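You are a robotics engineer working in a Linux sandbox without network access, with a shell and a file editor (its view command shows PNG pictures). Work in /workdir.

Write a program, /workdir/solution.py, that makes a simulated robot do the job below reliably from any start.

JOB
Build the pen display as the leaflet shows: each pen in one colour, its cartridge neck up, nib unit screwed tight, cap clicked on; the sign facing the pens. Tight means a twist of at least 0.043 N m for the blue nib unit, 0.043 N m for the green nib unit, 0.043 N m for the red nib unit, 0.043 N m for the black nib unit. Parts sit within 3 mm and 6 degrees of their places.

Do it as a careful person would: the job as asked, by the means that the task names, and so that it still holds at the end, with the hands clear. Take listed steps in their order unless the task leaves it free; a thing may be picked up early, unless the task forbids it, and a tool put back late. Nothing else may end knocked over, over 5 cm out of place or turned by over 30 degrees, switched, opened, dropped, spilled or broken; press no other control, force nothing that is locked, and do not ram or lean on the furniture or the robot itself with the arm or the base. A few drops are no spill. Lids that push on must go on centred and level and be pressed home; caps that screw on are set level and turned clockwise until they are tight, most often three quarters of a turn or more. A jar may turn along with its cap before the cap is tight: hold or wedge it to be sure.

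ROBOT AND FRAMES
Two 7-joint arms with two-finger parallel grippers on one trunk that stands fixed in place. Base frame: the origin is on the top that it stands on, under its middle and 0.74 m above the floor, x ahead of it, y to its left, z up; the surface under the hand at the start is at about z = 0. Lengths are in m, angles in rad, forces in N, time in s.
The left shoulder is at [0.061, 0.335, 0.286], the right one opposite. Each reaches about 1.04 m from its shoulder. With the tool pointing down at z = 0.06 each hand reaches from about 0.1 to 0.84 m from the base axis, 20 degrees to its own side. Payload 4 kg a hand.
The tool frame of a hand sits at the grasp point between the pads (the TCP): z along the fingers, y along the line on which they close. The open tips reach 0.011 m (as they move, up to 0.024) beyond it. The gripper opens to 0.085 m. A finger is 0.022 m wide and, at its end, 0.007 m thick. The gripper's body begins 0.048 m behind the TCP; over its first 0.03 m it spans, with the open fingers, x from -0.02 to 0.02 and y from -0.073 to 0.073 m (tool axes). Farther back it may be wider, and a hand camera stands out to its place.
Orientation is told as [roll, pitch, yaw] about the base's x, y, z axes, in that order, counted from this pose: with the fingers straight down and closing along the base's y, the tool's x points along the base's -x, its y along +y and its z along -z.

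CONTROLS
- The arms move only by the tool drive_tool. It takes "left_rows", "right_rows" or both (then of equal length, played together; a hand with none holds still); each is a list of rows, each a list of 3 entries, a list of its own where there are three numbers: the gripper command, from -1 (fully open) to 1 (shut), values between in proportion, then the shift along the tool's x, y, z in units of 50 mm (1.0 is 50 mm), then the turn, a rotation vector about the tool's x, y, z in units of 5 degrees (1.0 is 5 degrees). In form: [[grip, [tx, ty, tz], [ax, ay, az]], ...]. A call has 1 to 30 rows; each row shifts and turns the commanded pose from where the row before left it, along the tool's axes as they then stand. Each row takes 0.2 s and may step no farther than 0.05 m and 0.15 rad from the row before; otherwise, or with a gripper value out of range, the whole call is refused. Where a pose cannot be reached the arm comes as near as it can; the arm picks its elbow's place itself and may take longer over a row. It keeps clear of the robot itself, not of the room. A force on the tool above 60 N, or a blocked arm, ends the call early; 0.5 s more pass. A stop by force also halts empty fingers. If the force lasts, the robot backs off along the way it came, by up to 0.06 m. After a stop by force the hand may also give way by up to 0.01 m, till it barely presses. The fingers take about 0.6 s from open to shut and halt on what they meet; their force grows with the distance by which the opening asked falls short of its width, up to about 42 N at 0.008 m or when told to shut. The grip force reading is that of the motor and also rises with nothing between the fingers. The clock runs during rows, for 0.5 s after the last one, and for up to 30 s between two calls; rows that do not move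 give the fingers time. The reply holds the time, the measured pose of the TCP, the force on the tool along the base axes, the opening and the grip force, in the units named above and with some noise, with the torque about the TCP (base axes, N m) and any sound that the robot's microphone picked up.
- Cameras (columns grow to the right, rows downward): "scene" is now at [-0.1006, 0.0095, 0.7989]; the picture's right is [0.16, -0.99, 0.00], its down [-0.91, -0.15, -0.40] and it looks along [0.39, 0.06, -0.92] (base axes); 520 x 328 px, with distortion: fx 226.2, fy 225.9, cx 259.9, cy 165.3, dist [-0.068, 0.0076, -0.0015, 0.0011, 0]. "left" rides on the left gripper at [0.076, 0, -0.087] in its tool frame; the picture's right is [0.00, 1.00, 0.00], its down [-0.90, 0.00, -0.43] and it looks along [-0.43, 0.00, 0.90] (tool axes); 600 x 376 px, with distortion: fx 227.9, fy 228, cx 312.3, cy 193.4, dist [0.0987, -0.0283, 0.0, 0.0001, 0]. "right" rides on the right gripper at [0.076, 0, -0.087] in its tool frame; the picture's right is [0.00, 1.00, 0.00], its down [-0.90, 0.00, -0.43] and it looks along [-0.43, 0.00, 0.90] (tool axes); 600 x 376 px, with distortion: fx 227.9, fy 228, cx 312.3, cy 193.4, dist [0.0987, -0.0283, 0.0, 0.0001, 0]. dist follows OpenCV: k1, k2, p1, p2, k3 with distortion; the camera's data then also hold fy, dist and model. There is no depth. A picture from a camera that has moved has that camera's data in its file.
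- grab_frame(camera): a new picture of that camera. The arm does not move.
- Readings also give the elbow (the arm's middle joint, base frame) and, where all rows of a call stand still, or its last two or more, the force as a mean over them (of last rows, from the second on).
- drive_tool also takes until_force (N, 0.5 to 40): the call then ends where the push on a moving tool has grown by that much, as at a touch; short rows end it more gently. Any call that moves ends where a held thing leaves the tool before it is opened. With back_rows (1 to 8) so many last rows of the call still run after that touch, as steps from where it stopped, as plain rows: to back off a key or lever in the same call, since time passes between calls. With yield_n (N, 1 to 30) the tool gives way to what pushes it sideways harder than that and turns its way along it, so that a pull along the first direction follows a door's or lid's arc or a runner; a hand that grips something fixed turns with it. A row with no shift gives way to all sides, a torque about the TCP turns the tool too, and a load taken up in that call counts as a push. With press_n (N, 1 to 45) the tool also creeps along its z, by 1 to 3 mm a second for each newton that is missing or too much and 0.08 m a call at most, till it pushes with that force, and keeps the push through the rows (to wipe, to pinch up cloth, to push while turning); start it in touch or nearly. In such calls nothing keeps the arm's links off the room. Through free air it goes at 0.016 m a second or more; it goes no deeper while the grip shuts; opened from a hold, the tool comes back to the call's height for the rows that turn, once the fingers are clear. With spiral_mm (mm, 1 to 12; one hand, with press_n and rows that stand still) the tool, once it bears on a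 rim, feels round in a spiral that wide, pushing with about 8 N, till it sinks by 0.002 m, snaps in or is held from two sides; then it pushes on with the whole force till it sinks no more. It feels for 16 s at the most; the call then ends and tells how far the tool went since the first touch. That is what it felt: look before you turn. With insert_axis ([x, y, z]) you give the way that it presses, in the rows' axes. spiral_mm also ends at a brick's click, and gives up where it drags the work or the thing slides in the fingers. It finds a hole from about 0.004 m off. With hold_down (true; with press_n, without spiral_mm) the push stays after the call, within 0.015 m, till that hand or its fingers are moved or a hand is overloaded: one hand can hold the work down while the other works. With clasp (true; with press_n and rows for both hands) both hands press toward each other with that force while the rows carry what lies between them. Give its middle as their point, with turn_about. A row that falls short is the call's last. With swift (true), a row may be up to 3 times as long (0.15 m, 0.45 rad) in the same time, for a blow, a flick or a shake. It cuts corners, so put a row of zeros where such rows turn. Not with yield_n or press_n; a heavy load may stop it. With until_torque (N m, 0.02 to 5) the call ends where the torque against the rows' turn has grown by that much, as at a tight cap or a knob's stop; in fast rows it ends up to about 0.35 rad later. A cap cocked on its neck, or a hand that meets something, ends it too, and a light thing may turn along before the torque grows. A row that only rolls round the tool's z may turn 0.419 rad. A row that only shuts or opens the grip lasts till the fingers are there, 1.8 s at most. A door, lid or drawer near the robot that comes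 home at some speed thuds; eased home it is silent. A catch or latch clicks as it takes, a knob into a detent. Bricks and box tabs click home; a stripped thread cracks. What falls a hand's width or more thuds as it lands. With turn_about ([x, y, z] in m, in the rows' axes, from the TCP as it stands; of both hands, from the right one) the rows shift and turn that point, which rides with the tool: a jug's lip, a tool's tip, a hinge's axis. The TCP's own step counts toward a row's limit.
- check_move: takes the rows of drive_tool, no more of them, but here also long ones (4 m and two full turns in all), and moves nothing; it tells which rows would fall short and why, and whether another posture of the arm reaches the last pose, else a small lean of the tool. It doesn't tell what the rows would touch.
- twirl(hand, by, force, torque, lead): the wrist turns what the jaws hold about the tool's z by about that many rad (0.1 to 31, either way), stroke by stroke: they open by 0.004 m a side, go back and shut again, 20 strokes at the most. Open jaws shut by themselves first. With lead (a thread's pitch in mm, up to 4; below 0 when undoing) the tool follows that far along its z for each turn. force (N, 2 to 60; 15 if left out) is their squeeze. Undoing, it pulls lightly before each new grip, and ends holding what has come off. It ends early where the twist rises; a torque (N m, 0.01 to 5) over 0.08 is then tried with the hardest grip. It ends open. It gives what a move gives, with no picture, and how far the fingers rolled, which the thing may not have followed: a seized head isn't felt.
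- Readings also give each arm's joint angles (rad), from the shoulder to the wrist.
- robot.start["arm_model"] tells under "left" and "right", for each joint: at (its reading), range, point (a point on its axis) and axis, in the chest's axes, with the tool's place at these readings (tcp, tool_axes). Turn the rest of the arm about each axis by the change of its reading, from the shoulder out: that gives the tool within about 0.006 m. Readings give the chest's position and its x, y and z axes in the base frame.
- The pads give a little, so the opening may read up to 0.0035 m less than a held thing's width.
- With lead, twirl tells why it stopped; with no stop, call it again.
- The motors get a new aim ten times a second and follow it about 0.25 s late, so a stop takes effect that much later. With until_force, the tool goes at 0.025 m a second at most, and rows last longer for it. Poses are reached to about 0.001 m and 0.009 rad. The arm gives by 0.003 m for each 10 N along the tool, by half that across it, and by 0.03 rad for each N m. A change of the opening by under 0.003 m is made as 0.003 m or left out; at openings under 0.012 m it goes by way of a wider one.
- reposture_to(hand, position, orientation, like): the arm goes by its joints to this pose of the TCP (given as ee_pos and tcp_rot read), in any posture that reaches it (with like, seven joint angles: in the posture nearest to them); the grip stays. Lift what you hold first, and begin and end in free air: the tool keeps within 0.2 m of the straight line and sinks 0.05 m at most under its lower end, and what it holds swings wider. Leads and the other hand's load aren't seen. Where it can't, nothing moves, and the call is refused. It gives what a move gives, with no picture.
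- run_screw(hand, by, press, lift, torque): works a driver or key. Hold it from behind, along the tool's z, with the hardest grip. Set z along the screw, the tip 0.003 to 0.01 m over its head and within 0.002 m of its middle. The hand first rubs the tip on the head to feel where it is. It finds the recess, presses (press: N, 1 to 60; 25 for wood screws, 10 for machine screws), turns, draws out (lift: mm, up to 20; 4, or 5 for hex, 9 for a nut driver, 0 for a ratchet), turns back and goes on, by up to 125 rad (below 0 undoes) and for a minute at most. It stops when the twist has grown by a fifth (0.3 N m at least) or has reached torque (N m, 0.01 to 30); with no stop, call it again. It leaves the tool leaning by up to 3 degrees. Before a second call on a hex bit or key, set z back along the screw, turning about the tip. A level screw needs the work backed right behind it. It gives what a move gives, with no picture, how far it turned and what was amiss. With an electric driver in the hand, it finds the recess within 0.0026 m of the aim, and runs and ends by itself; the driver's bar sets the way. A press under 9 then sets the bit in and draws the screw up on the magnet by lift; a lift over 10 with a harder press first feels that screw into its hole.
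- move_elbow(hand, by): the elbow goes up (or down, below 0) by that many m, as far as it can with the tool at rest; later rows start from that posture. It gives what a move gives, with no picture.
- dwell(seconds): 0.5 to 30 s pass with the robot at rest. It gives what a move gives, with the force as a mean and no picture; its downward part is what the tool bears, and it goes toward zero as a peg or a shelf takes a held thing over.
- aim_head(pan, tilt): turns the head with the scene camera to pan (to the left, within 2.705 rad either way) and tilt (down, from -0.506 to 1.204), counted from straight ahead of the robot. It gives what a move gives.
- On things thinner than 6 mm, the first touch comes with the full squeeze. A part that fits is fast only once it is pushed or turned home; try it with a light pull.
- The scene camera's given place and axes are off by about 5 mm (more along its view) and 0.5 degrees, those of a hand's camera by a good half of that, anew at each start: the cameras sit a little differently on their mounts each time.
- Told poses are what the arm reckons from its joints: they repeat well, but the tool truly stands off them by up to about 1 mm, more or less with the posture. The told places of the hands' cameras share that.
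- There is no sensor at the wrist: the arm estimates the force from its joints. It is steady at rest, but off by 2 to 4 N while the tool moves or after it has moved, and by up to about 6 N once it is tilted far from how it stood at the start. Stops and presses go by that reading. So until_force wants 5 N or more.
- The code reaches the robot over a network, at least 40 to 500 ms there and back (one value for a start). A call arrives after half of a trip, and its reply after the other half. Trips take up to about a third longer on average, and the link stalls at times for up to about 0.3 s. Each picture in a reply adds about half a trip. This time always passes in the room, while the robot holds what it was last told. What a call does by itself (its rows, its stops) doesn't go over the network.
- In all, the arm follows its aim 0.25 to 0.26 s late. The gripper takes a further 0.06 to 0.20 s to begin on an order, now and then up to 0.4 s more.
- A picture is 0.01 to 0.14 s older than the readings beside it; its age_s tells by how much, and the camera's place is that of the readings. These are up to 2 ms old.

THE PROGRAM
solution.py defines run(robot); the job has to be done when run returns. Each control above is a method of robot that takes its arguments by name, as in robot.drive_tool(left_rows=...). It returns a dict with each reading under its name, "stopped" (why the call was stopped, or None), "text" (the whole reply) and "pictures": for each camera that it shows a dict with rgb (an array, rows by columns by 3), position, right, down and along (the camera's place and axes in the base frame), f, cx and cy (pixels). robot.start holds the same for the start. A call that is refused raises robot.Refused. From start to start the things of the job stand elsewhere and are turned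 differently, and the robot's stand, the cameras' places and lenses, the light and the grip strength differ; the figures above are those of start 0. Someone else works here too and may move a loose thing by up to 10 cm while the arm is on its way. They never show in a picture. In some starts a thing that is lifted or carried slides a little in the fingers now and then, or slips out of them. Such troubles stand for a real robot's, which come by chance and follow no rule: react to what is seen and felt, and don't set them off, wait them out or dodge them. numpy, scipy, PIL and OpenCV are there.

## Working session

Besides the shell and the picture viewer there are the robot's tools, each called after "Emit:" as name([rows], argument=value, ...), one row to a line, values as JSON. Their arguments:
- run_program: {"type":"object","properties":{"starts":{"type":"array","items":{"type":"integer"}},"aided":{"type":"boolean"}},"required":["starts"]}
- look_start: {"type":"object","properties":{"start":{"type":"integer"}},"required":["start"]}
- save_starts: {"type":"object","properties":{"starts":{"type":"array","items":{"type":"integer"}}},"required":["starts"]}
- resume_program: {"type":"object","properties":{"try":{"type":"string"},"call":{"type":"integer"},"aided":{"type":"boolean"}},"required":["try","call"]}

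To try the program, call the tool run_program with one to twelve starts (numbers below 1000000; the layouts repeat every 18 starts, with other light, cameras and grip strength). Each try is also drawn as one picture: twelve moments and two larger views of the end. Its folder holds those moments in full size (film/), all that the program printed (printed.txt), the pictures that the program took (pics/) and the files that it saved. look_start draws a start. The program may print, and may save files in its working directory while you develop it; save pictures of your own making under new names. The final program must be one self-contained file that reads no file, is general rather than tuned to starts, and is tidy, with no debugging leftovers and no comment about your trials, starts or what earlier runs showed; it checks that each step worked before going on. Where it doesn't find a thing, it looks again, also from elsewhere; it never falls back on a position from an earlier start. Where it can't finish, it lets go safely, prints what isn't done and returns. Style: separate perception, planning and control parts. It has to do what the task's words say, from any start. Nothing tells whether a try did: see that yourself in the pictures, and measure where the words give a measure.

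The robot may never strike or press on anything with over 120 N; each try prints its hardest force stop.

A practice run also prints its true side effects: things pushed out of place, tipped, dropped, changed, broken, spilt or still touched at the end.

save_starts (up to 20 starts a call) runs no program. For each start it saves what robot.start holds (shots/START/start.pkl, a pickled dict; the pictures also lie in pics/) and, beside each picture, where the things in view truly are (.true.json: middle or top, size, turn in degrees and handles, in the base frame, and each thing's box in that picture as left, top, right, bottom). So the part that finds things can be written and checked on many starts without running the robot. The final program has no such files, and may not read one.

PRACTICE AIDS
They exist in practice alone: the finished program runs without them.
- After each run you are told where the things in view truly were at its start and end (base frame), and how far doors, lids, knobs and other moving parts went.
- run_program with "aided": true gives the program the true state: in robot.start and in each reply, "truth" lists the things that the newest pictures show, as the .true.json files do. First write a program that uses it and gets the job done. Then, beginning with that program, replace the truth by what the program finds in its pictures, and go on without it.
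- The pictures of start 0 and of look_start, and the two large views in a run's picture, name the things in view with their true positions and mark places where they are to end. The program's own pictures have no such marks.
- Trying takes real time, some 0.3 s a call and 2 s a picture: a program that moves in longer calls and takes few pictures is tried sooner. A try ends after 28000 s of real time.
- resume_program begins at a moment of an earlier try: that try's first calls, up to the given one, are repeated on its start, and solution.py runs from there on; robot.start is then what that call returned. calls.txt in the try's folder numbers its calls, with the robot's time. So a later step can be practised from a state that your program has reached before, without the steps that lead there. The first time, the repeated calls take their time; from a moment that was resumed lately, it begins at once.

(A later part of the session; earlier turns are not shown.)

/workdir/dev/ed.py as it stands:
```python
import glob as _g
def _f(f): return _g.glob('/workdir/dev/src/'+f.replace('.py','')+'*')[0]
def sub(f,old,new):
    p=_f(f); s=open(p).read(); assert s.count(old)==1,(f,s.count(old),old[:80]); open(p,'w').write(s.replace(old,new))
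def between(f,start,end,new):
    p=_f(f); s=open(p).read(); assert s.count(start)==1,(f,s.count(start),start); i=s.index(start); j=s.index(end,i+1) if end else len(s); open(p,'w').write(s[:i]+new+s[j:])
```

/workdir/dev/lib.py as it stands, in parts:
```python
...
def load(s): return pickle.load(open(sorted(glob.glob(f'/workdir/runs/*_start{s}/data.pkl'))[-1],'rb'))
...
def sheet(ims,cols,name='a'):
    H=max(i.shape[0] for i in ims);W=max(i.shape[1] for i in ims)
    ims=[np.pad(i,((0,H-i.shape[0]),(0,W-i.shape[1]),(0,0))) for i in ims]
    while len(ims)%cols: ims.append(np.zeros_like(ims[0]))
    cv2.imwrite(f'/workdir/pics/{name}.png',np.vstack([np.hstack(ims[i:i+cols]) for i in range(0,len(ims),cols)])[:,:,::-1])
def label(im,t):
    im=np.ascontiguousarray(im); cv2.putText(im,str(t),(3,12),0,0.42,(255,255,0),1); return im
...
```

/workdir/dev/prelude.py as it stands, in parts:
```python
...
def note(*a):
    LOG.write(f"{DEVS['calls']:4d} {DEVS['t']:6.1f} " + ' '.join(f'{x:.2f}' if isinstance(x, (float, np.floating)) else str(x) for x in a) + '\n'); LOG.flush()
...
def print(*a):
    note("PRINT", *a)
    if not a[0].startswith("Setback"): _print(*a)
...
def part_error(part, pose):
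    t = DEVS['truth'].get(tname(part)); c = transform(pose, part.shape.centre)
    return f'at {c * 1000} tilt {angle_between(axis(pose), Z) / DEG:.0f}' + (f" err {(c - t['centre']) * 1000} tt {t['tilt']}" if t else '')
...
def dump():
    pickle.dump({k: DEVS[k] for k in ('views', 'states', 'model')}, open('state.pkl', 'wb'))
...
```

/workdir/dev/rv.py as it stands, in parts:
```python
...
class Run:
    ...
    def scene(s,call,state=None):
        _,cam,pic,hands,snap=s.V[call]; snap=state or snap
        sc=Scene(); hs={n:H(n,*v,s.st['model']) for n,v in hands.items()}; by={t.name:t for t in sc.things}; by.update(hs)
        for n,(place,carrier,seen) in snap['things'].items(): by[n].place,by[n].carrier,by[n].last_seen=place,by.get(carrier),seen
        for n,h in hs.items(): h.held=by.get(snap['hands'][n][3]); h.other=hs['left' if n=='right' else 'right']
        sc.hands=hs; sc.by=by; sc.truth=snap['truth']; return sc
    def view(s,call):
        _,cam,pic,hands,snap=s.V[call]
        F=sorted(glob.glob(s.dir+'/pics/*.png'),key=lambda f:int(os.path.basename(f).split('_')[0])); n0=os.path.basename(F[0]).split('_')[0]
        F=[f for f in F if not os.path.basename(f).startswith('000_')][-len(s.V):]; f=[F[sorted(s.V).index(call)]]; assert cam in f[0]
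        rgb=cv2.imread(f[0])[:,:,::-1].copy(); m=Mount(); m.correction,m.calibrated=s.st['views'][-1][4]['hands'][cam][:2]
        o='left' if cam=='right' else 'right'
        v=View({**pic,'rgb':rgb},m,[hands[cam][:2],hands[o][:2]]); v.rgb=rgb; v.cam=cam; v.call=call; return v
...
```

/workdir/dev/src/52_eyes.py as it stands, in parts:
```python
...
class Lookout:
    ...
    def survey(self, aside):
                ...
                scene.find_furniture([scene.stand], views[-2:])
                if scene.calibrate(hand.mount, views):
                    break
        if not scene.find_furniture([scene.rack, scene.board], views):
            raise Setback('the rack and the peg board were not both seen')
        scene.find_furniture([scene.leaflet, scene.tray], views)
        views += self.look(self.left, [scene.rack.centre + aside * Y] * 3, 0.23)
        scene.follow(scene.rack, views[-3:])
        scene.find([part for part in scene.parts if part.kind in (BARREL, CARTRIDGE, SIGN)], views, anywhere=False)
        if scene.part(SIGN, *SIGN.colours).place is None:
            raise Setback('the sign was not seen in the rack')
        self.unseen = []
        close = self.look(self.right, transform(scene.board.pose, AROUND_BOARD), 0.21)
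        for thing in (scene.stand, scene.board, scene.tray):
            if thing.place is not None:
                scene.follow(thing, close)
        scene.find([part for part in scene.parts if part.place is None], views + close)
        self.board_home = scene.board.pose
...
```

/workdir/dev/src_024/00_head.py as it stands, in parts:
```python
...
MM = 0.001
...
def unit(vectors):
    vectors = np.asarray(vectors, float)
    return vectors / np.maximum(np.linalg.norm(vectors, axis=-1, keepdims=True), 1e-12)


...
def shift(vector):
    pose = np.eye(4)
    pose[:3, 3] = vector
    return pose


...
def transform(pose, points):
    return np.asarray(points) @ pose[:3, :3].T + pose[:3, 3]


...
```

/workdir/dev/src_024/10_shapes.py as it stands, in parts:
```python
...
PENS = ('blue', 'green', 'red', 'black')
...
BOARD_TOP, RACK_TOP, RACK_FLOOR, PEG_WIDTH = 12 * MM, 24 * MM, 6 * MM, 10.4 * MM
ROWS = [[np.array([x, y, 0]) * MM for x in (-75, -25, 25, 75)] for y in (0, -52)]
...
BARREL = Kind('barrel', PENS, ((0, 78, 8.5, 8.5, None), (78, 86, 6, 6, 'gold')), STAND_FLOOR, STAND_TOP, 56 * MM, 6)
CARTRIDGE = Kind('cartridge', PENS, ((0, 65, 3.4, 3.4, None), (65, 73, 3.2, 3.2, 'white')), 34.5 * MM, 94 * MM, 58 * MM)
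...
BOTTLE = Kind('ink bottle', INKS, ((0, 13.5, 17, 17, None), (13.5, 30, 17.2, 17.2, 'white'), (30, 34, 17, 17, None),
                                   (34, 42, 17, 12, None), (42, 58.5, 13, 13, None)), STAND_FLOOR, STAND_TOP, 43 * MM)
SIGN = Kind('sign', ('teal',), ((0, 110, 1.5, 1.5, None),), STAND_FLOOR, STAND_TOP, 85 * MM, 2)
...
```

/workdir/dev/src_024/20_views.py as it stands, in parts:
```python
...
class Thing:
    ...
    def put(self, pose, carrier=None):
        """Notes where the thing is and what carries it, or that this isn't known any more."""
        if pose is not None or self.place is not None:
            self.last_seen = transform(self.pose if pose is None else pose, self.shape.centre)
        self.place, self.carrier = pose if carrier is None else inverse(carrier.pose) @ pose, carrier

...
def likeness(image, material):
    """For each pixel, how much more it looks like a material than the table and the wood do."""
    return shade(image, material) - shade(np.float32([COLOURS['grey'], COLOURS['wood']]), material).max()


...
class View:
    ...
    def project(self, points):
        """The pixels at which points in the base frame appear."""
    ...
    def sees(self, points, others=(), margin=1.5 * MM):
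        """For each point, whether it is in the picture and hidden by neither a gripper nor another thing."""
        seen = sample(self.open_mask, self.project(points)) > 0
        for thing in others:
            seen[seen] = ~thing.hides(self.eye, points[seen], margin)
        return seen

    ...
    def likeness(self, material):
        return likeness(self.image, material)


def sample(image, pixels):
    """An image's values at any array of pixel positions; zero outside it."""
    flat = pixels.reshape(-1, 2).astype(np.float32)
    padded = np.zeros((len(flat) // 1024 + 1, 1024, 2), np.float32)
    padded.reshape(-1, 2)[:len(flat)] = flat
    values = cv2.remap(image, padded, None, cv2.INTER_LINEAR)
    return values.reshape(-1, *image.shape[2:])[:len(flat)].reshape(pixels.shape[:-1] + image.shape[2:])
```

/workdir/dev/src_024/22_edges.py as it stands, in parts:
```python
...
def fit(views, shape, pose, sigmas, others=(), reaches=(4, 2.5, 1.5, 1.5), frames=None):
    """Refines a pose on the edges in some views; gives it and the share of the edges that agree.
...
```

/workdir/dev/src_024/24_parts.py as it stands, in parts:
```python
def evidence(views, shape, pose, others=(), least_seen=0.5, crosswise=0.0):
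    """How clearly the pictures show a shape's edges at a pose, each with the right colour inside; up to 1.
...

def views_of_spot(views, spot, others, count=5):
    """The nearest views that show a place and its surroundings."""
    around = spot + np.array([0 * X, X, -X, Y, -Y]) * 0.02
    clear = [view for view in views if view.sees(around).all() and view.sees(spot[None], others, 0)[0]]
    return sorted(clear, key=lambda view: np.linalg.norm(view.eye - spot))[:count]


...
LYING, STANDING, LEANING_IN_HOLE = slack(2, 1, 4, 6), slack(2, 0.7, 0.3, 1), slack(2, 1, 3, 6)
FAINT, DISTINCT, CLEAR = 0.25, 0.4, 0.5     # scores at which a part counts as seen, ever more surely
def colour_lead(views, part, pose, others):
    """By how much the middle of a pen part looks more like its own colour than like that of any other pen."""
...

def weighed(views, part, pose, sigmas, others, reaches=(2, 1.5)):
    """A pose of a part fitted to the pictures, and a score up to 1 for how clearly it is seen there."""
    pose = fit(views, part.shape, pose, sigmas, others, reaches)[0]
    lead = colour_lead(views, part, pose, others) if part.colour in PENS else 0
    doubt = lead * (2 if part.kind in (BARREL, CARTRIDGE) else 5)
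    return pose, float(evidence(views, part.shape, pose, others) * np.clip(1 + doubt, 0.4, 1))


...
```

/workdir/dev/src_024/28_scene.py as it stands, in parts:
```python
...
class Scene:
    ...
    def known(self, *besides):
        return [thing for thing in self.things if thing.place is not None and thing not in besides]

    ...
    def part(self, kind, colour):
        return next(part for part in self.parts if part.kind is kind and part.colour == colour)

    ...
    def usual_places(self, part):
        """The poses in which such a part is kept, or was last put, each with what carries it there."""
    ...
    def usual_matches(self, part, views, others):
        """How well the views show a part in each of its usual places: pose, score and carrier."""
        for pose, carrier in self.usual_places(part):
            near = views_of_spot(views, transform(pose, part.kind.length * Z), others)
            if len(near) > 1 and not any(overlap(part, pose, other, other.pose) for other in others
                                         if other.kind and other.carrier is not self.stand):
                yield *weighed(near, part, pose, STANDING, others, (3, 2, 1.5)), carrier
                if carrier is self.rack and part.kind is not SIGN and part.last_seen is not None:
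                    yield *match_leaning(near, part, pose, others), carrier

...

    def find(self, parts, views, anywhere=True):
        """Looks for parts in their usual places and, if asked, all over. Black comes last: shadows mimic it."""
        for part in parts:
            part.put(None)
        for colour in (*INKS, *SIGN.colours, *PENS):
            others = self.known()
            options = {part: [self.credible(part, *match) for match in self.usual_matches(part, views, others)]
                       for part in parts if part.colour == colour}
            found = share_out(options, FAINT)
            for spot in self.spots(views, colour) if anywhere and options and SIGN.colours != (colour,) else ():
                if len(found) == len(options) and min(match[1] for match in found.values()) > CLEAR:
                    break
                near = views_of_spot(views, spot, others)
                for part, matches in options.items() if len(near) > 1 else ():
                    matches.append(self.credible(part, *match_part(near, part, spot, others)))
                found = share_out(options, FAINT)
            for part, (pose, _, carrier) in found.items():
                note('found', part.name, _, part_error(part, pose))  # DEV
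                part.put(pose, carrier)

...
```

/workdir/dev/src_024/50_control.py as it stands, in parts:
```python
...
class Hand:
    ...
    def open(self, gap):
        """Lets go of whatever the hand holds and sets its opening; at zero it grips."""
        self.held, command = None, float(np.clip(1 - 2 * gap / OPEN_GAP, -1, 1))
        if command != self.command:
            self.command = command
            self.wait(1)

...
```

```bash
cd /workdir; export OMP_NUM_THREADS=1 OPENBLAS_NUM_THREADS=1; cat > /tmp/c1.py <<'E'
exec(open('/workdir/dev/rv.py').read().split("if __name__")[0])
import re
out={}
for d in sorted(glob.glob('/workdir/runs/0[12]*')):
    n=os.path.basename(d)
    if n[:3] not in ('019','020','021','024') or not os.path.exists(d+'/state.pkl'): continue
    r=Run(n); L=open(d+'/log.txt').read().split('\n')
    ends=sorted({int(l.split()[0]) for l in L if ' found ' in l and 'barrel' in l and int(l.split()[0])<=min(r.st['states'])})
    prev=0
    for e in ends:
        st=r.st['states'][min(r.st['states'])]
        S=r.scene(e,st)
        cs=[c for c in sorted(r.V) if prev<c<=e]; prev=e
        V=[r.view(c) for c in cs]
        for v in V: del v.rgb
        oth=list(S.furniture); oth=[t for t in oth if t.place is not None]
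        rec={}
        for kind,row in ((BARREL,ROWS[0]),(CARTRIDGE,ROWS[1])):
            M=np.zeros((3,4,4))
            for j,h in enumerate(row):
                pose=S.rack.pose@shift(h+RACK_FLOOR*Z)
                near=views_of_spot(V,transform(pose,kind.length*Z),oth)
                for i,c in enumerate(PENS):
                    p=S.part(kind,c)
                    q=fit(near,p.shape,pose,STANDING,oth,(3,2,1.5))[0]
                    M[0,i,j]=evidence(near,p.shape,q,oth); M[1,i,j]=colour_lead(near,p,q,oth)
                    M[2,i,j]=len(near)
            rec[kind.name]=M
        # sign
        sg=S.part(SIGN,'teal'); res=[]
        for pose,car in S.usual_places(sg):
            near=views_of_spot(V,transform(pose,SIGN.length*Z),oth)
            res.append((len(near),round(weighed(near,sg,pose,STANDING,oth,(3,2,1.5))[1],2) if near else None))
        out[n,e]=rec; print(n,e,len(V),res,flush=True)
pickle.dump(out,open('/tmp/rack.pkl','wb'))
E
time python /tmp/c1.py 2>&1 | tail -60
```

```text
019_start18 125 26 [(4, 0.69), (4, 0.54)]
019_start22 121 26 [(5, 0.74), (5, 0.59)]
019_start23 125 26 [(5, 0.75), (5, 0.43)]
019_start25 122 26 [(5, 0.75), (5, 0.48)]
019_start26 124 26 [(5, 0.44), (5, 0.54)]
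019_start31 127 26 [(5, 0.67), (5, 0.43)]
019_start32 124 26 [(5, 0.72), (5, 0.58)]
019_start35 123 26 [(5, 0.76), (5, 0.48)]
020_start40 124 26 [(5, 0.56), (5, 0.33)]
020_start43 122 26 [(5, 0.75), (5, 0.5)]
020_start45 126 26 [(5, 0.69), (5, 0.48)]
020_start46 127 26 [(5, 0.73), (5, 0.49)]
020_start47 123 26 [(5, 0.68), (5, 0.32)]
020_start48 125 26 [(5, 0.66), (5, 0.37)]
020_start49 133 26 [(5, 0.65), (5, 0.44)]
020_start51 126 26 [(5, 0.8), (5, 0.51)]
020_start52 122 26 [(5, 0.72), (5, 0.41)]
020_start53 122 26 [(5, 0.75), (5, 0.48)]
020_start55 121 26 [(3, 0.72), (3, 0.37)]
021_start43 125 26 [(5, 0.67), (5, 0.49)]
021_start45 126 26 [(5, 0.7), (5, 0.47)]
021_start46 125 26 [(5, 0.74), (5, 0.47)]
021_start53 122 26 [(5, 0.75), (5, 0.46)]
021_start54 125 26 [(5, 0.64), (5, 0.58)]
021_start55 123 26 [(3, 0.73), (3, 0.37)]
021_start56 122 26 [(5, 0.77), (5, 0.39)]
021_start57 122 26 [(5, 0.74), (5, 0.56)]
021_start59 124 26 [(5, 0.73), (5, 0.45)]
021_start60 122 26 [(5, 0.73), (5, 0.46)]
021_start62 122 26 [(5, 0.73), (5, 0.61)]
021_start68 121 26 [(5, 0.67), (5, 0.48)]
024_start109 124 26 [(1, 0.73), (1, 0.26)]
024_start109 249 26 [(1, 0.72), (1, 0.23)]
024_start109 372 26 [(3, 0.7), (3, 0.45)]
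024_start110 122 26 [(5, 0.75), (5, 0.45)]
024_start111 121 26 [(5, 0.71), (5, 0.56)]
024_start112 126 26 [(5, 0.76), (5, 0.6)]
024_start113 122 26 [(5, 0.7), (5, 0.43)]
024_start114 129 26 [(5, 0.73), (5, 0.44)]
024_start117 123 26 [(5, 0.7), (5, 0.44)]
024_start118 125 26 [(5, 0.69), (5, 0.49)]
024_start121 122 26 [(5, 0.62), (5, 0.55)]
024_start123 125 26 [(5, 0.75), (5, 0.49)]
024_start124 120 26 [(5, 0.7), (5, 0.56)]
024_start125 123 26 [(5, 0.73), (5, 0.48)]
real	1m9.587s
user	1m8.820s
sys	0m0.479s
```

```bash
cd /workdir; export OMP_NUM_THREADS=1 OPENBLAS_NUM_THREADS=1; sed -n 118,252p dev/src/10_shapes.py; cat > /tmp/c2.py <<'E'
import pickle,itertools,numpy as np
np.set_printoptions(precision=2,suppress=True,linewidth=200)
out=pickle.load(open('/tmp/rack.pkl','rb'))
P=list(itertools.permutations(range(4)))
for (n,e),rec in out.items():
    s=f"{n} L{int(n.split('start')[1])%18:2d} "
    for k,M in rec.items():
        for name,A in (('ev',M[0]*np.clip(1+2*M[1],.4,1)),('lead',M[1])):
            sc=sorted([(sum(A[i,p[i]] for i in range(4)),p) for p in P],reverse=True)
            s+=f" | {k[0]} {name} {''.join(map(str,sc[0][1]))} {sc[0][0]-sc[1][0]:.2f}"
        s+=f" n{int(M[2].min())}"
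    print(s)
E
python /tmp/c2.py | sort -k2,3 -V
```

```text
        return np.array(samples).transpose(1, 0, 2)

    def outline(self, eye, pixel):
        """The edges seen from the eye: points, directions across them, and the materials behind and ahead."""
        points, along, first, second = self.edges
        rays = points - eye
        across = unit(np.cross(rays, along))
        if self.marks:
            return points, across, np.full(len(points), self.materials[0]), np.full(len(points), '')
        facing = np.array([np.sum(normal * rays, axis=1) < 0 for normal in (first, second)])
        sharp = np.sum(first * second, axis=1) < 0.7
        keep = (facing[0] != facing[1]) | (facing[0] & sharp)
        points, across = points[keep], across[keep]
        seen = self.cast(eye, points, -0.3 * MM)[1] > 1 - 0.5 * MM / np.linalg.norm(points - eye, axis=1)
        behind, ahead = (self.cast(eye, points + side * pixel * across)[0] for side in (-1, 1))
        flip = behind == ''
        across[flip] *= -1
        behind, ahead = np.where(flip, ahead, behind), np.where(flip, behind, ahead)
        keep = seen & (behind != ahead)
        return points[keep], across[keep], behind[keep], ahead[keep]

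    @functools.cache
    def hull(self, step):
        """Points along all edges and across all faces, for collision checks."""
        points = []
        for piece in self.pieces:
            for (a, b, c, d), _ in piece.faces():
                u = np.linspace(0, 1, 2 + int(np.linalg.norm(b - a) / step))[:, None, None]
                v = np.linspace(0, 1, 2 + int(np.linalg.norm(d - a) / step))[None, :, None]
                points.append(((a + u * (b - a)) * (1 - v) + (d + u * (c - d)) * v).reshape(-1, 3))
        points = np.vstack(points)
        points = points[np.unique(np.round(points / (step / 3)), axis=0, return_index=True)[1]]
        return points[self.clearance(points) > -0.5 * MM]


# The robot.
OPEN_GAP = 0.0853
CAMERA_IN_TOOL = pose_along([0.076, 0, -0.087], [-0.43, 0, 0.903], Y)


def fingertip(gap):
    """How far the fingertips reach beyond the TCP at an opening."""
    return 0.011 + np.sqrt(0.0575 ** 2 - (gap / 2 - 0.0057) ** 2) - 0.044


@functools.cache
def gripper(gap_mm):
    """The palm, the fingers and their links at an opening, in the tool's frame."""
    pad, tip = gap_mm / 2, fingertip(gap_mm * MM) / MM
    knuckle = (63 + 0.11 * gap_mm, -63 - 0.26 * gap_mm)
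    links = ((11, [(pad, tip), (pad + 7.5, tip), (pad + 7.5, tip - 38), (pad, tip - 38)]),
             (12, [(pad + 3, tip - 6), (pad + 12.5, tip - 6), (pad + 31, tip - 47), (pad + 3, tip - 50)]),
             (19, [(pad + 1, tip - 39), (pad + 14, tip - 39), (21, -84), (7, -84)]),
             (15, [(pad + 19, tip - 51), (pad + 31, tip - 47), knuckle, (30, -90)]))
    pieces = [extruded(width, [(side * y, z) for y, z in outline]) for width, outline in links for side in (1, -1)]
    return Shape(pieces + [extruded(14, [(-20, -50), (20, -50), (42, -82), (42, -105), (-42, -105), (-42, -82)])])


WRIST = Shape([lathe(-310, -100, 40, 40, 'white', 12), box((35, 102), (-15, 15), (-130, -84), 'black'),
               box((-56, -28), (-20, 20), (-125, -85), 'black'), box((35, 82), (-47, 47), (-165, -135), 'white')])
CAMERA_CORNERS = np.vstack([piece.corners for piece in WRIST.pieces[1::2]])
LIMB, COLUMN = Shape([lathe(0, 420, 50, 50, 'white', 12)]), Shape([lathe(0, 700, 58, 58, 'white', 12)])
MAST = Shape([Piece(polygon(60, 0, 12) * MM, polygon(40, 800, 12) * MM - 0.1 * X, 'black')])

# The stand, and the places on it that the leaflet gives to each colour.
PENS = ('blue', 'green', 'red', 'black')
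INKS = ('purple', 'orange')
STAND_TOP, STAND_FLOOR = 30 * MM, 8 * MM
PEN_HOLES = {colour: np.array([x, -30, 0]) * MM for colour, x in zip(PENS, (-72, -24, 24, 72))}
INK_WELLS = {colour: np.array([x, 27, 0]) * MM for colour, x in zip(INKS, (-85, 85))}
SIGN_SLOT = np.array([0, 35, 0]) * MM

STAND = Shape([box((-120, 120), (-60, 60), (0, 30), 'white')], spacing=3 * MM, marks=[
    rectangle(-120, 120, -60, 60, 30) * MM, rectangle(-46, 46, -2.1, 2.1, 30)[::-1] * MM + SIGN_SLOT,
    *(polygon(9, 30, 6)[::-1] * MM + hole for hole in PEN_HOLES.values()),
    *(polygon(18, 30)[::-1] * MM + well for well in INK_WELLS.values())])

# The rack of the barrels, cartridges and sign; the peg board of the other parts; the tray and the propped leaflet.
BOARD_TOP, RACK_TOP, RACK_FLOOR, PEG_WIDTH = 12 * MM, 24 * MM, 6 * MM, 10.4 * MM
ROWS = [[np.array([x, y, 0]) * MM for x in (-75, -25, 25, 75)] for y in (0, -52)]
RACK_SLOT = np.array([0, 58, 0]) * MM
RACK = Shape([box((-105, 105), (-80, 80), (0, 24), 'wood')], [rectangle(-105, 105, -80, 80, 24) * MM], 4 * MM)
BOARD = Shape([box((-105, 105), (-80, 80), (0, 12), 'wood')]
              + [lathe(12, 24, 5.2, 5.2, 'wood', 12).moved(shift(place)) for row in ROWS for place in row],
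              [rectangle(-105, 105, -80, 80, 12) * MM], 4 * MM)
TRAY = Shape([Piece(bevelled(146, 111, 10, 0) * MM, bevelled(152, 117, 10, 44) * MM, 'grey'),
              Piece(rectangle(-135, 135, -100, 100, 44) * MM, rectangle(-80, 80, -45, 45, 115) * MM, 'grey')],
             [rectangle(-152, 152, -117, 117, 44) * MM, rectangle(-145, 145, -110, 110, 44)[::-1] * MM], 5 * MM)
LEANING = shift([0, -0.0965, 0.003]) @ turn(X * 54 * DEG)
LEAFLET = Shape([extruded(210, [(-97, 0), (97, 0), (95, 266), (-97, 3)], 'white')], spacing=5 * MM, marks=[
    transform(LEANING, rectangle(-210, 210, 0, 325, 0) * MM),
    transform(LEANING, rectangle(31, 177, 12, 77, 0)[::-1] * MM)])


@dataclass(frozen=True)
class Kind:
    """A kind of part. Its origin is the middle of its lower end; lengths in the profile are millimetres."""
    name: str
    colours: tuple
    profile: tuple      # sections from below: (from, to, lower radius, upper radius, material or None for its colour)
    seat: float         # the height of its lower end in the finished display
    entry: float        # the height at which its lower end meets what takes it
    top_grip: float     # how far above its lower end the fingertips are when it is held from above
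    flats: int = 0      # how many flat sides it has, one of them toward +x; none if it is round

    @property
    def length(self):
        return self.profile[-1][1] * MM

    def radius(self, height):
        heights = np.ravel([(low, high - 1e-6) for low, high, *_ in self.profile]) * MM
        return np.interp(height, heights, np.ravel([section[2:4] for section in self.profile]) * MM)

    def width(self, low, high):
        """Its greatest thickness between two heights."""
        return 2 * self.radius(np.linspace(low, high, 20)).max()

    @functools.cache
    def shape(self, colour):
        if self is SIGN:
            return Shape([box((-1.5, 1.3), (-45, 45), (0, 110), 'white'), box((1.3, 1.5), (-45, 45), (0, 110), colour)])
        return Shape([lathe(*size, material or colour, 24 if material or not self.flats else self.flats)
                      for *size, material in self.profile])


BARREL = Kind('barrel', PENS, ((0, 78, 8.5, 8.5, None), (78, 86, 6, 6, 'gold')), STAND_FLOOR, STAND_TOP, 56 * MM, 6)
CARTRIDGE = Kind('cartridge', PENS, ((0, 65, 3.4, 3.4, None), (65, 73, 3.2, 3.2, 'white')), 34.5 * MM, 94 * MM, 58 * MM)
NIB = Kind('nib unit', PENS, ((0, 3, 8.6, 8.6, 'gold'), (3, 14, 8.5, 8.5, None), (14, 24, 6.2, 6.2, None),
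                              (24, 32, 6.2, 5.2, None), (32, 51, 3.6, 1, 'gold')), 86.5 * MM, 107.5 * MM, 18 * MM)
CAP = Kind('cap', PENS, ((0, 3, 8.7, 8.7, None), (3, 7, 9, 9, 'gold'), (7, 44, 8.8, 8.7, None),
                         (44, 47, 8.7, 6.5, None)), 100 * MM, 138 * MM, 25 * MM)
BOTTLE = Kind('ink bottle', INKS, ((0, 13.5, 17, 17, None), (13.5, 30, 17.2, 17.2, 'white'), (30, 34, 17, 17, None),
                                   (34, 42, 17, 12, None), (42, 58.5, 13, 13, None)), STAND_FLOOR, STAND_TOP, 43 * MM)
SIGN = Kind('sign', ('teal',), ((0, 110, 1.5, 1.5, None),), STAND_FLOOR, STAND_TOP, 85 * MM, 2)
LEAFLET_STEPS = (BARREL, CARTRIDGE, NIB, CAP, BOTTLE, SIGN)
020_start46 L10  | b ev 2031 0.37 | b lead 2031 0.44 n5 | c ev 1302 0.30 | c lead 1302 0.14 n5
021_start46 L10  | b ev 2031 0.45 | b lead 2031 0.53 n5 | c ev 1302 0.24 | c lead 1302 0.08 n5
024_start118 L10  | b ev 2031 0.38 | b lead 2031 0.49 n5 | c ev 1302 0.25 | c lead 1302 0.05 n4
020_start47 L11  | b ev 2031 0.58 | b lead 2031 0.62 n5 | c ev 1302 0.28 | c lead 1302 0.13 n5
020_start48 L12  | b ev 2031 0.50 | b lead 2031 0.65 n5 | c ev 1302 0.30 | c lead 1302 0.18 n4
019_start31 L13  | b ev 2031 0.45 | b lead 2031 0.44 n5 | c ev 1302 0.16 | c lead 1302 0.13 n5
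020_start49 L13  | b ev 2031 0.56 | b lead 2031 0.55 n5 | c ev 1302 0.25 | c lead 1302 0.10 n5
024_start121 L13  | b ev 2031 0.36 | b lead 2031 0.37 n5 | c ev 1302 0.12 | c lead 1302 0.01 n5
019_start32 L14  | b ev 2031 0.56 | b lead 2031 0.54 n5 | c ev 1302 0.23 | c lead 1302 0.08 n5
021_start68 L14  | b ev 2031 0.41 | b lead 2031 0.31 n5 | c ev 1302 0.24 | c lead 1302 0.26 n5
020_start51 L15  | b ev 2031 0.68 | b lead 2031 0.54 n5 | c ev 1302 0.42 | c lead 1302 0.25 n3
024_start123 L15  | b ev 2031 0.54 | b lead 2031 0.40 n5 | c ev 1302 0.41 | c lead 1302 0.18 n4
020_start52 L16  | b ev 2031 0.52 | b lead 2031 0.56 n5 | c ev 1302 0.26 | c lead 1302 0.11 n5
024_start124 L16  | b ev 2031 0.58 | b lead 2031 0.62 n5 | c ev 1302 0.45 | c lead 1302 0.30 n5
019_start35 L17  | b ev 2031 0.63 | b lead 2031 0.62 n5 | c ev 1302 0.37 | c lead 1302 0.21 n5
020_start53 L17  | b ev 2031 0.54 | b lead 2031 0.56 n5 | c ev 1302 0.16 | c lead 1302 0.06 n5
021_start53 L17  | b ev 2031 0.60 | b lead 2031 0.59 n5 | c ev 1302 0.26 | c lead 1302 0.15 n5
024_start125 L17  | b ev 2031 0.57 | b lead 2031 0.57 n5 | c ev 1302 0.26 | c lead 1302 0.13 n5
019_start18 L 0  | b ev 2031 0.44 | b lead 2031 0.42 n5 | c ev 1302 0.37 | c lead 1302 0.27 n5
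021_start54 L 0  | b ev 2031 0.48 | b lead 2031 0.46 n5 | c ev 1302 0.30 | c lead 1302 0.27 n5
020_start55 L 1  | b ev 2031 0.51 | b lead 2031 0.39 n5 | c ev 1302 0.39 | c lead 1302 0.30 n4
021_start55 L 1  | b ev 2031 0.55 | b lead 2031 0.43 n5 | c ev 1302 0.53 | c lead 1302 0.32 n5
024_start109 L 1  | b ev 2031 0.46 | b lead 2031 0.13 n2 | c ev 1302 0.45 | c lead 1302 0.34 n1
024_start109 L 1  | b ev 2031 0.59 | b lead 2031 0.42 n4 | c ev 1302 0.49 | c lead 1302 0.34 n2
024_start109 L 1  | b ev 2031 0.60 | b lead 2031 0.32 n5 | c ev 1302 0.49 | c lead 1302 0.24 n4
021_start56 L 2  | b ev 2031 0.65 | b lead 2031 0.56 n5 | c ev 1302 0.32 | c lead 1302 0.15 n4
024_start110 L 2  | b ev 2031 0.49 | b lead 2031 0.23 n4 | c ev 1302 0.43 | c lead 1302 0.15 n4
021_start57 L 3  | b ev 2031 0.58 | b lead 2031 0.61 n5 | c ev 1302 0.22 | c lead 1302 0.07 n5
024_start111 L 3  | b ev 2031 0.55 | b lead 2031 0.55 n5 | c ev 1302 0.28 | c lead 1302 0.23 n5
019_start22 L 4  | b ev 2031 0.62 | b lead 2031 0.60 n5 | c ev 1302 0.41 | c lead 1302 0.30 n5
020_start40 L 4  | b ev 2031 0.51 | b lead 2031 0.53 n5 | c ev 1302 0.20 | c lead 1302 0.18 n5
024_start112 L 4  | b ev 2031 0.52 | b lead 2031 0.51 n5 | c ev 1302 0.39 | c lead 1302 0.26 n5
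019_start23 L 5  | b ev 2031 0.40 | b lead 2031 0.45 n5 | c ev 1302 0.34 | c lead 1302 0.35 n5
021_start59 L 5  | b ev 2031 0.51 | b lead 2031 0.53 n5 | c ev 1302 0.34 | c lead 1302 0.19 n5
024_start113 L 5  | b ev 2031 0.52 | b lead 2031 0.47 n5 | c ev 1302 0.37 | c lead 1302 0.16 n4
021_start60 L 6  | b ev 2031 0.57 | b lead 2031 0.65 n5 | c ev 1302 0.33 | c lead 1302 0.17 n5
024_start114 L 6  | b ev 2031 0.58 | b lead 2031 0.58 n5 | c ev 1302 0.18 | c lead 1302 0.02 n5
019_start25 L 7  | b ev 2031 0.61 | b lead 2031 0.58 n5 | c ev 1302 0.24 | c lead 1302 0.12 n5
020_start43 L 7  | b ev 2031 0.57 | b lead 2031 0.61 n5 | c ev 1302 0.30 | c lead 1302 0.15 n5
021_start43 L 7  | b ev 2031 0.42 | b lead 2031 0.37 n5 | c ev 1302 0.31 | c lead 1302 0.19 n5
019_start26 L 8  | b ev 2031 0.50 | b lead 2031 0.44 n5 | c ev 1302 0.36 | c lead 1302 0.19 n5
021_start62 L 8  | b ev 2031 0.53 | b lead 2031 0.56 n5 | c ev 1302 0.38 | c lead 1302 0.23 n5
020_start45 L 9  | b ev 2031 0.54 | b lead 2031 0.48 n5 | c ev 1302 0.41 | c lead 1302 0.27 n3
021_start45 L 9  | b ev 2031 0.57 | b lead 2031 0.50 n5 | c ev 1302 0.28 | c lead 1302 0.25 n3
024_start117 L 9  | b ev 2031 0.53 | b lead 2031 0.45 n5 | c ev 1302 0.43 | c lead 1302 0.17 n3
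```

```bash
cd /workdir; export OMP_NUM_THREADS=1 OPENBLAS_NUM_THREADS=1; cat > /tmp/c3.py <<'E'
exec(open('/workdir/dev/rv.py').read().split("if __name__")[0])
r=Run('024_start109'); S=r.scene(124,r.st['states'][min(r.st['states'])])
P=S.by['teal sign'].centre+55*MM*Z
ims=[]
for c in [c for c in sorted(r.V) if c<=124]:
    v=r.view(c)
    if v.cam=='left':
        print(c,v.eye,v.project(P),v.sees(P+np.array([0*X,X,-X,Y,-Y])*.02),v.sees(P[None],S.furniture,0))
        ims.append(label(v.rgb,c))
sheet(ims,3)
E
python /tmp/c3.py
```

```text
10 [0.31 0.46 0.35] [241.03 249.24] [ True  True False  True False] [ True]
14 [0.4  0.23 0.35] [176.23 192.82] [ True  True  True  True  True] [ True]
18 [0.38 0.14 0.35] [291.37 330.51] [ True  True False False  True] [ True]
23 [ 0.24 -0.04  0.34] [573.87 356.92] [False False False False False] [False]
27 [0.24 0.04 0.34] [653.53  14.85] [False False False False False] [False]
31 [0.4  0.25 0.43] [247.01 324.71] [ True  True False  True  True] [ True]
35 [0.4  0.05 0.43] [ 72.91 331.36] [False False False False False] [False]
99 [0.3  0.16 0.28] [62.67 -7.07] [False False  True False  True] [False]
103 [0.19 0.06 0.29] [ 52.1  354.87] [False False False False False] [False]
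107 [0.13 0.12 0.28] [425.48 406.48] [False False False False False] [False]
111 [0.06 0.1  0.23] [570.79 344.98] [False False  True  True False] [False]
115 [0.2  0.27 0.25] [234.1 280.8] [ True False  True  True False] [ True]
120 [0.2  0.39 0.25] [385.95 280.39] [ True False  True False  True] [ True]
124 [0.31 0.45 0.25] [379.56 233.41] [ True False  True  True False] [ True]
```

View /workdir/pics/a.png

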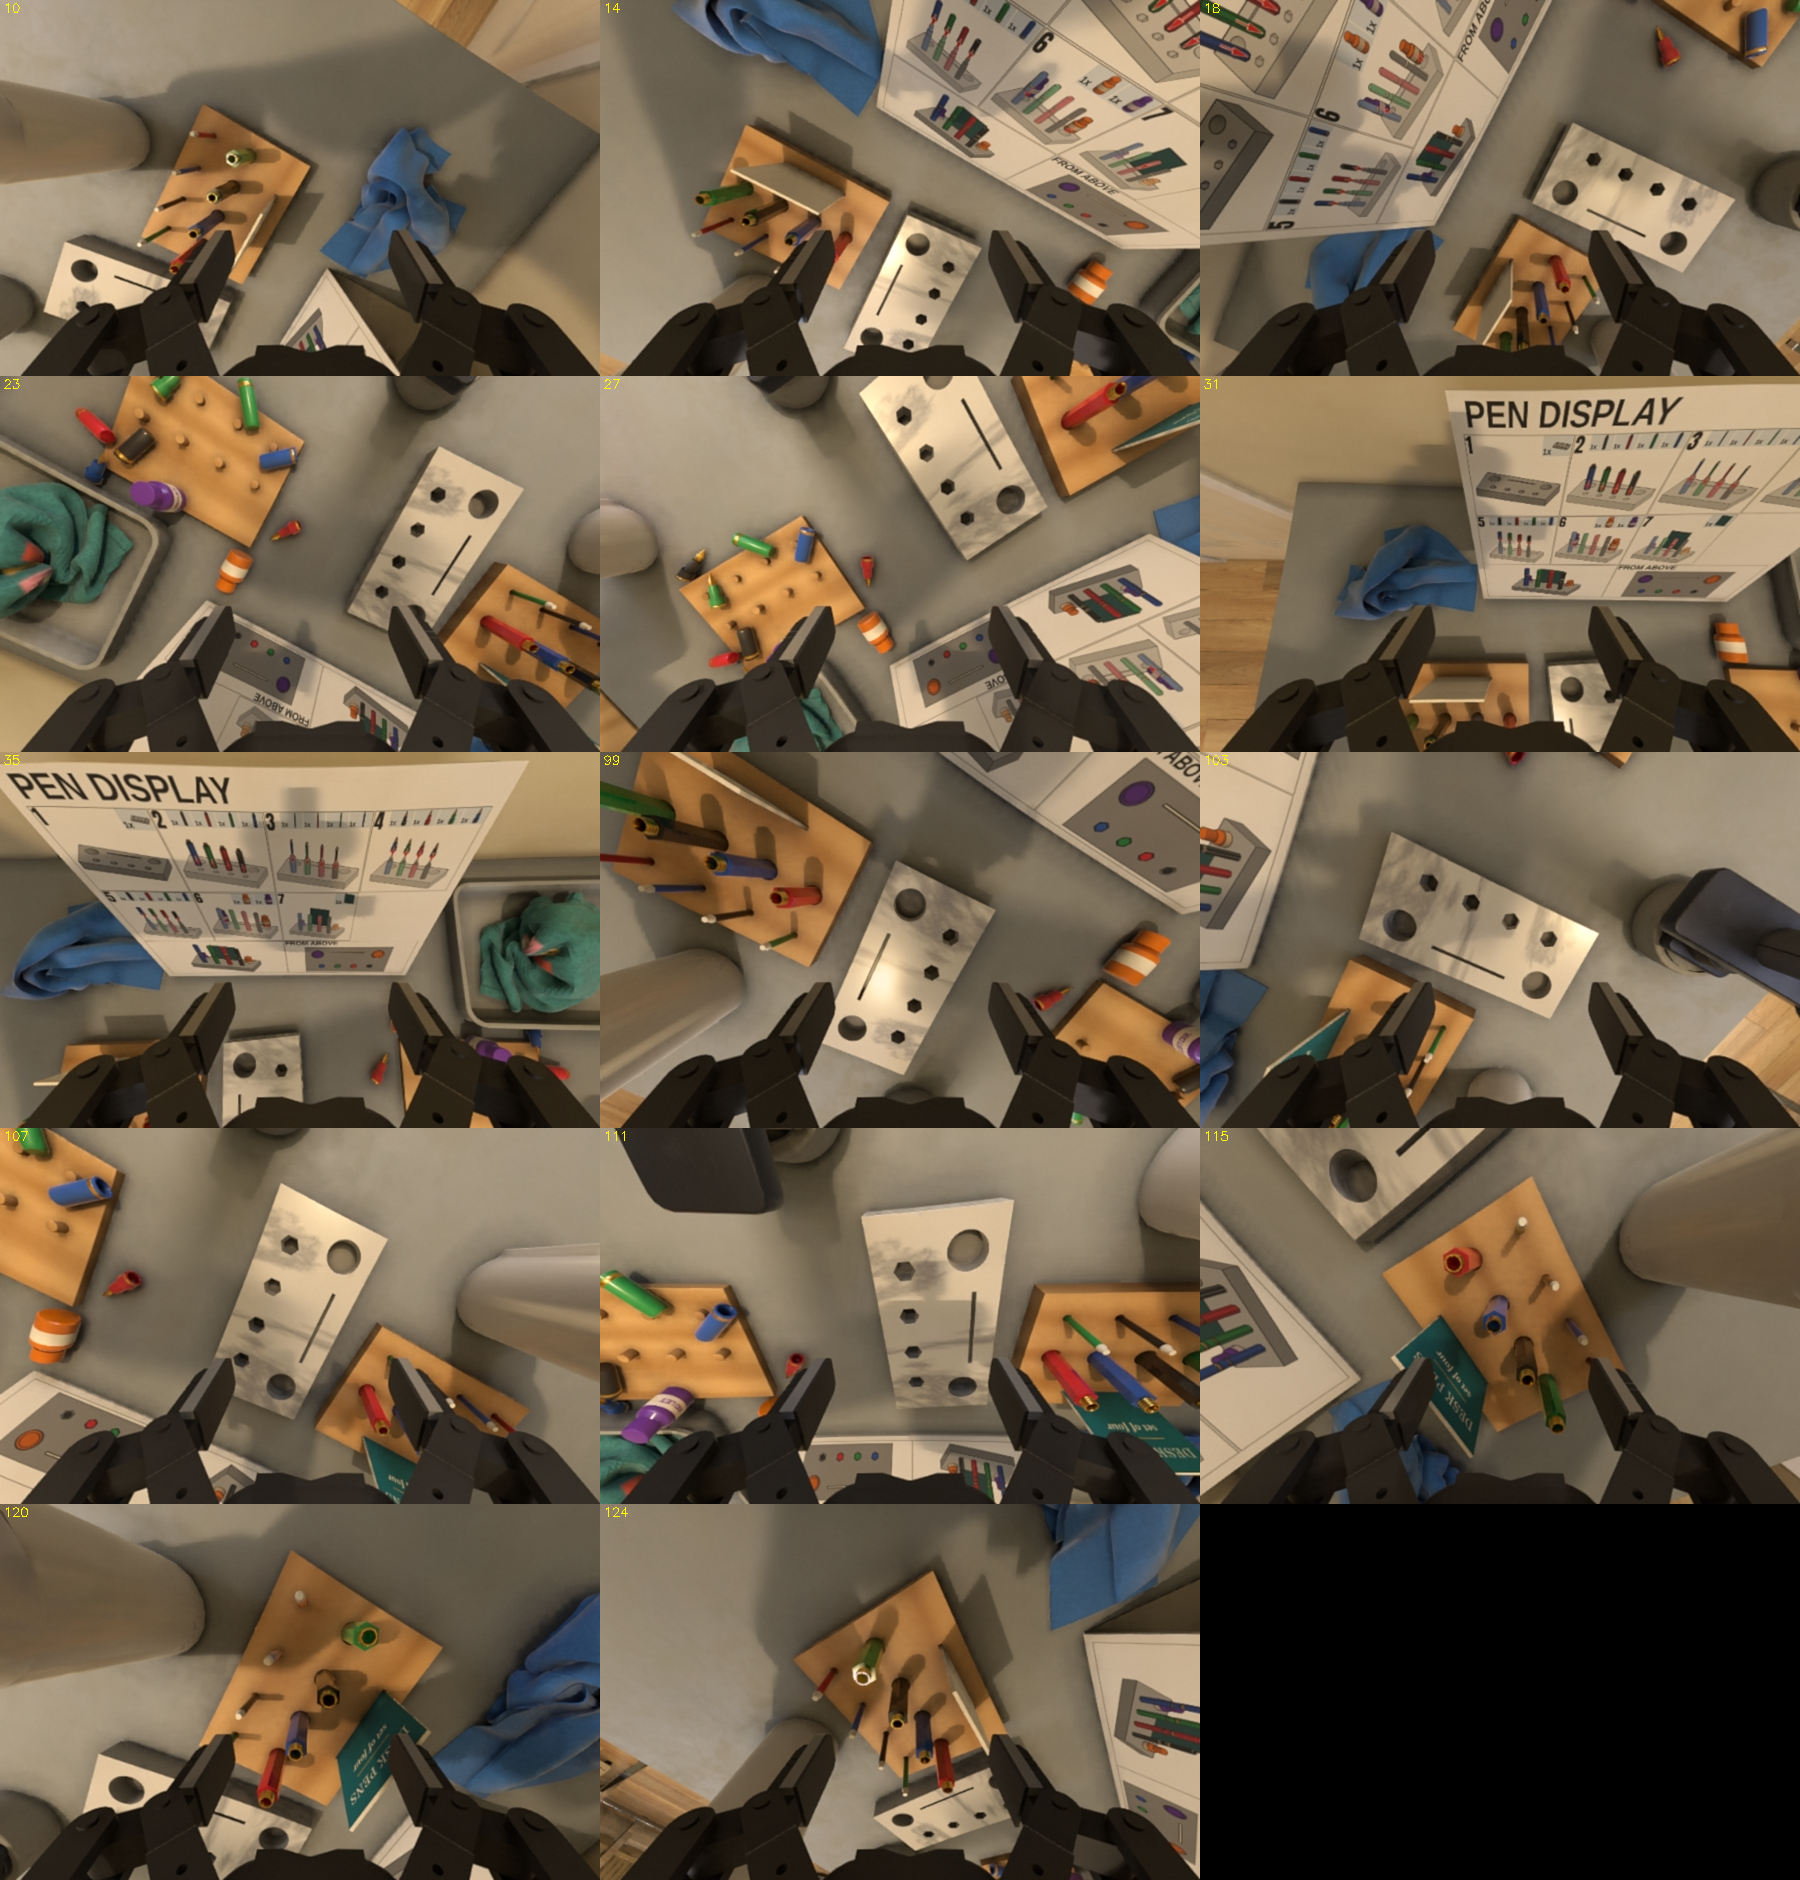

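```bash
cd /workdir; export OMP_NUM_THREADS=1 OPENBLAS_NUM_THREADS=1; cat > /tmp/e1.py <<'E'
exec(open('/workdir/dev/ed.py').read())
sub('24_parts','''def views_of_spot(views, spot, others, count=5):
    """The nearest views that show a place and its surroundings."""
    around = spot + np.array([0 * X, X, -X, Y, -Y]) * 0.02
    clear = [view for view in views if view.sees(around).all() and view.sees(spot[None], others, 0)[0]]
    return sorted(clear, key=lambda view: np.linalg.norm(view.eye - spot))[:count]
''','''def views_of_spot(views, spot, others, radius=0.02):
    """The nearest few views that show a place and its surroundings."""
    around = spot + np.array([0 * X, X, -X, Y, -Y]) * radius
    clear = [view for view in views if view.sees(around).all() and view.sees(spot[None], others, 0)[0]]
    return sorted(clear, key=lambda view: np.linalg.norm(view.eye - spot))[:5]
''')
sub('24_parts','''def weighed(views,''','''def print_lead(views, sign, pose, others):
    """How much the sign's front looks like its print, and its back doesn't."""
    points, leads = transform(pose, np.mgrid[:1, -30:31:20, 50:96:15].reshape(3, -1).T * MM), [0.0]
    for view in views:
        facing = unit(view.eye - points.mean(0)) @ pose[:3, 0]
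        seen = sample(view.likeness(sign.colour), view.project(points[view.sees(points, others, 0)]))
        leads += list(np.sign(facing) * seen) if abs(facing) > 0.2 else []
    return np.mean(leads)


def weighed(views,''')
sub('24_parts','''    lead = colour_lead(views, part, pose, others) if part.colour in PENS else 0
''','''    lead = 0 if part.kind is BOTTLE else (print_lead if part.kind is SIGN else colour_lead)(views, part, pose, others)
''')
sub('28_scene','''            near = views_of_spot(views, transform(pose, part.kind.length * Z), others)
''','''            near = views_of_spot(views, transform(pose, part.kind.length * Z), others, 8 * MM)
''')
sub('28_scene','''    def find(self, parts, views, anywhere=True):
        """Looks for parts in their usual places and, if asked, all over. Black comes last: shadows mimic it."""
''','''    def find_racked(self, views):
        """Tells what stands where in the rack. Colours are told apart best by sharing out the holes among them all."""
        for kind in (SIGN, BARREL, CARTRIDGE):
            options = {part: list(self.usual_matches(part, views, self.known()))
                       for part in self.parts if part.kind is kind}
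            for part, (pose, _, carrier) in share_out(options, FAINT / 2).items():
                note('found', part.name, _, part_error(part, pose))  # DEV
                part.put(pose, carrier)

    def find(self, parts, views):
        """Looks for parts in their usual places and all over. Black comes last: shadows mimic it."""
''')
sub('28_scene','''if anywhere and options and SIGN.colours != (colour,) else ():''','''if options and colour not in SIGN.colours else ():''')
sub('52_eyes','''        scene.find([part for part in scene.parts if part.kind in (BARREL, CARTRIDGE, SIGN)], views, anywhere=False)
''','''        scene.find_racked(views)
''')
E
python /tmp/e1.py; cat > /tmp/c1.py <<'E'
exec(open('/workdir/dev/rv.py').read().split("if __name__")[0])
for d in sorted(glob.glob('/workdir/runs/0[12]*')):
    n=os.path.basename(d)
    if n[:3] not in ('019','020','021','024') or not os.path.exists(d+'/state.pkl'): continue
    r=Run(n); L=open(d+'/log.txt').read().split('\n')
    ends=sorted({int(l.split()[0]) for l in L if ' found ' in l and 'barrel' in l and int(l.split()[0])<=min(r.st['states'])})
    prev=0
    for e in ends:
        S=r.scene(e,r.st['states'][min(r.st['states'])])
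        cs=[c for c in sorted(r.V) if prev<c<=e]; prev=e
        V=[r.view(c) for c in cs]
        for p in S.parts: p.put(None); p.last_seen=None
        sg=[round(m[1],2) for m in S.usual_matches(S.part(SIGN,'teal'),V,S.known())]
        mar=[]; _so=share_out
        def share_out(options,least):
            f=_so(options,least); tot=lambda f:sum(f[p][1] if p in f else least for p in options)
            alt=max(tot(_so({q:[m for m in ms if not(q is p and m is f[p])] for q,ms in options.items()},least)) for p in f)
            mar.append((round(tot(f)-alt,2),round(min(m[1] for m in f.values()),2))); return f
        S.find_racked(V); share_out=_so
        s=''.join(str(int(round((p.place[0,3]/MM+75)/50))) if p.place is not None else '-' for p in S.parts[:8])
        print(n,sg,s,mar[1:],flush=True)
E
time python /tmp/c1.py 2>&1 | tail -60
```

```text
019_start18 [0.69, 0.21] 20311302 [(0.19, 0.31), (0.29, 0.41)]
019_start22 [0.76, 0.26] 20311302 [(0.25, 0.38), (0.47, 0.59)]
019_start23 [0.75, 0.17] 20311302 [(0.18, 0.31), (0.25, 0.37)]
019_start25 [0.76, 0.21] 20311302 [(0.16, 0.28), (0.24, 0.41)]
019_start26 [0.71, 0.22] 20311302 [(0.17, 0.29), (0.28, 0.41)]
019_start31 [0.71, 0.19] 20311302 [(0.13, 0.26), (0.16, 0.47)]
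019_start32 [0.72, 0.23] 20311302 [(0.19, 0.32), (0.2, 0.32)]
019_start35 [0.77, 0.21] 20311302 [(0.23, 0.35), (0.45, 0.57)]
020_start40 [0.56, 0.13] 20311302 [(0.24, 0.36), (0.21, 0.48)]
020_start43 [0.75, 0.23] 20311302 [(0.19, 0.31), (0.33, 0.55)]
020_start45 [0.69, 0.48] 20311302 [(0.28, 0.4), (0.43, 0.55)]
020_start46 [0.73, 0.2] 20311302 [(0.17, 0.29), (0.21, 0.34)]
020_start47 [0.73, 0.18] 20311302 [(0.19, 0.32), (0.23, 0.36)]
020_start48 [0.66, 0.15] 20311302 [(0.21, 0.33), (0.2, 0.33)]
020_start49 [0.66, 0.23] 20311302 [(0.27, 0.4), (0.25, 0.48)]
020_start51 [0.8, 0.21] 20311302 [(0.26, 0.38), (0.36, 0.49)]
020_start52 [0.75, 0.19] 20311302 [(0.16, 0.29), (0.26, 0.44)]
020_start53 [0.75, 0.21] 20311302 [(0.21, 0.34), (0.15, 0.39)]
020_start55 [0.71, 0.14] 20311302 [(0.26, 0.38), (0.44, 0.61)]
021_start43 [0.68, 0.55] 20311302 [(0.19, 0.31), (0.36, 0.53)]
021_start45 [0.7, 0.47] 20311302 [(0.3, 0.43), (0.41, 0.6)]
021_start46 [0.74, 0.22] 20311302 [(0.19, 0.31), (0.2, 0.33)]
021_start53 [0.75, 0.21] 20311302 [(0.21, 0.34), (0.26, 0.47)]
021_start54 [0.66, 0.6] 20311302 [(0.3, 0.42), (0.32, 0.54)]
021_start55 [0.71, 0.17] 20311302 [(0.27, 0.39), (0.49, 0.61)]
021_start56 [0.65, 0.22] 20311302 [(0.37, 0.49), (0.33, 0.51)]
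021_start57 [0.73, 0.2] 20311302 [(0.25, 0.38), (0.22, 0.49)]
021_start59 [0.76, 0.22] 20311302 [(0.22, 0.34), (0.34, 0.5)]
021_start60 [0.74, 0.2] 20311302 [(0.16, 0.29), (0.33, 0.56)]
021_start62 [0.71, 0.63] 20311302 [(0.24, 0.36), (0.31, 0.49)]
021_start68 [0.67, 0.54] 20311302 [(0.13, 0.26), (0.27, 0.47)]
024_start109 [0.7, 0.19] 20311302 [(0.28, 0.41), (0.45, 0.58)]
024_start109 [0.72, 0.19] 20311302 [(0.42, 0.54), (0.49, 0.61)]
024_start109 [0.7, 0.17] 20311302 [(0.25, 0.37), (0.41, 0.56)]
024_start110 [0.76, 0.2] 20311302 [(0.25, 0.37), (0.42, 0.54)]
024_start111 [0.75, 0.23] 20311302 [(0.22, 0.34), (0.28, 0.5)]
024_start112 [0.77, 0.24] 20311302 [(0.23, 0.35), (0.39, 0.57)]
024_start113 [0.76, 0.22] 20311302 [(0.17, 0.3), (0.21, 0.33)]
024_start114 [0.74, 0.2] 20311302 [(0.24, 0.36), (0.18, 0.37)]
024_start117 [0.7, 0.44] 20311302 [(0.28, 0.41), (0.31, 0.44)]
024_start118 [0.71, 0.23] 20311302 [(0.2, 0.32), (0.25, 0.41)]
024_start121 [0.63, 0.25] 20311302 [(0.18, 0.31), (0.12, 0.4)]
024_start123 [0.75, 0.2] 20311302 [(0.27, 0.39), (0.4, 0.53)]
024_start124 [0.74, 0.27] 20311302 [(0.28, 0.4), (0.42, 0.59)]
024_start125 [0.74, 0.21] 20311302 [(0.18, 0.31), (0.28, 0.45)]
real	1m50.815s
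user	1m48.273s
sys	0m0.725s
```

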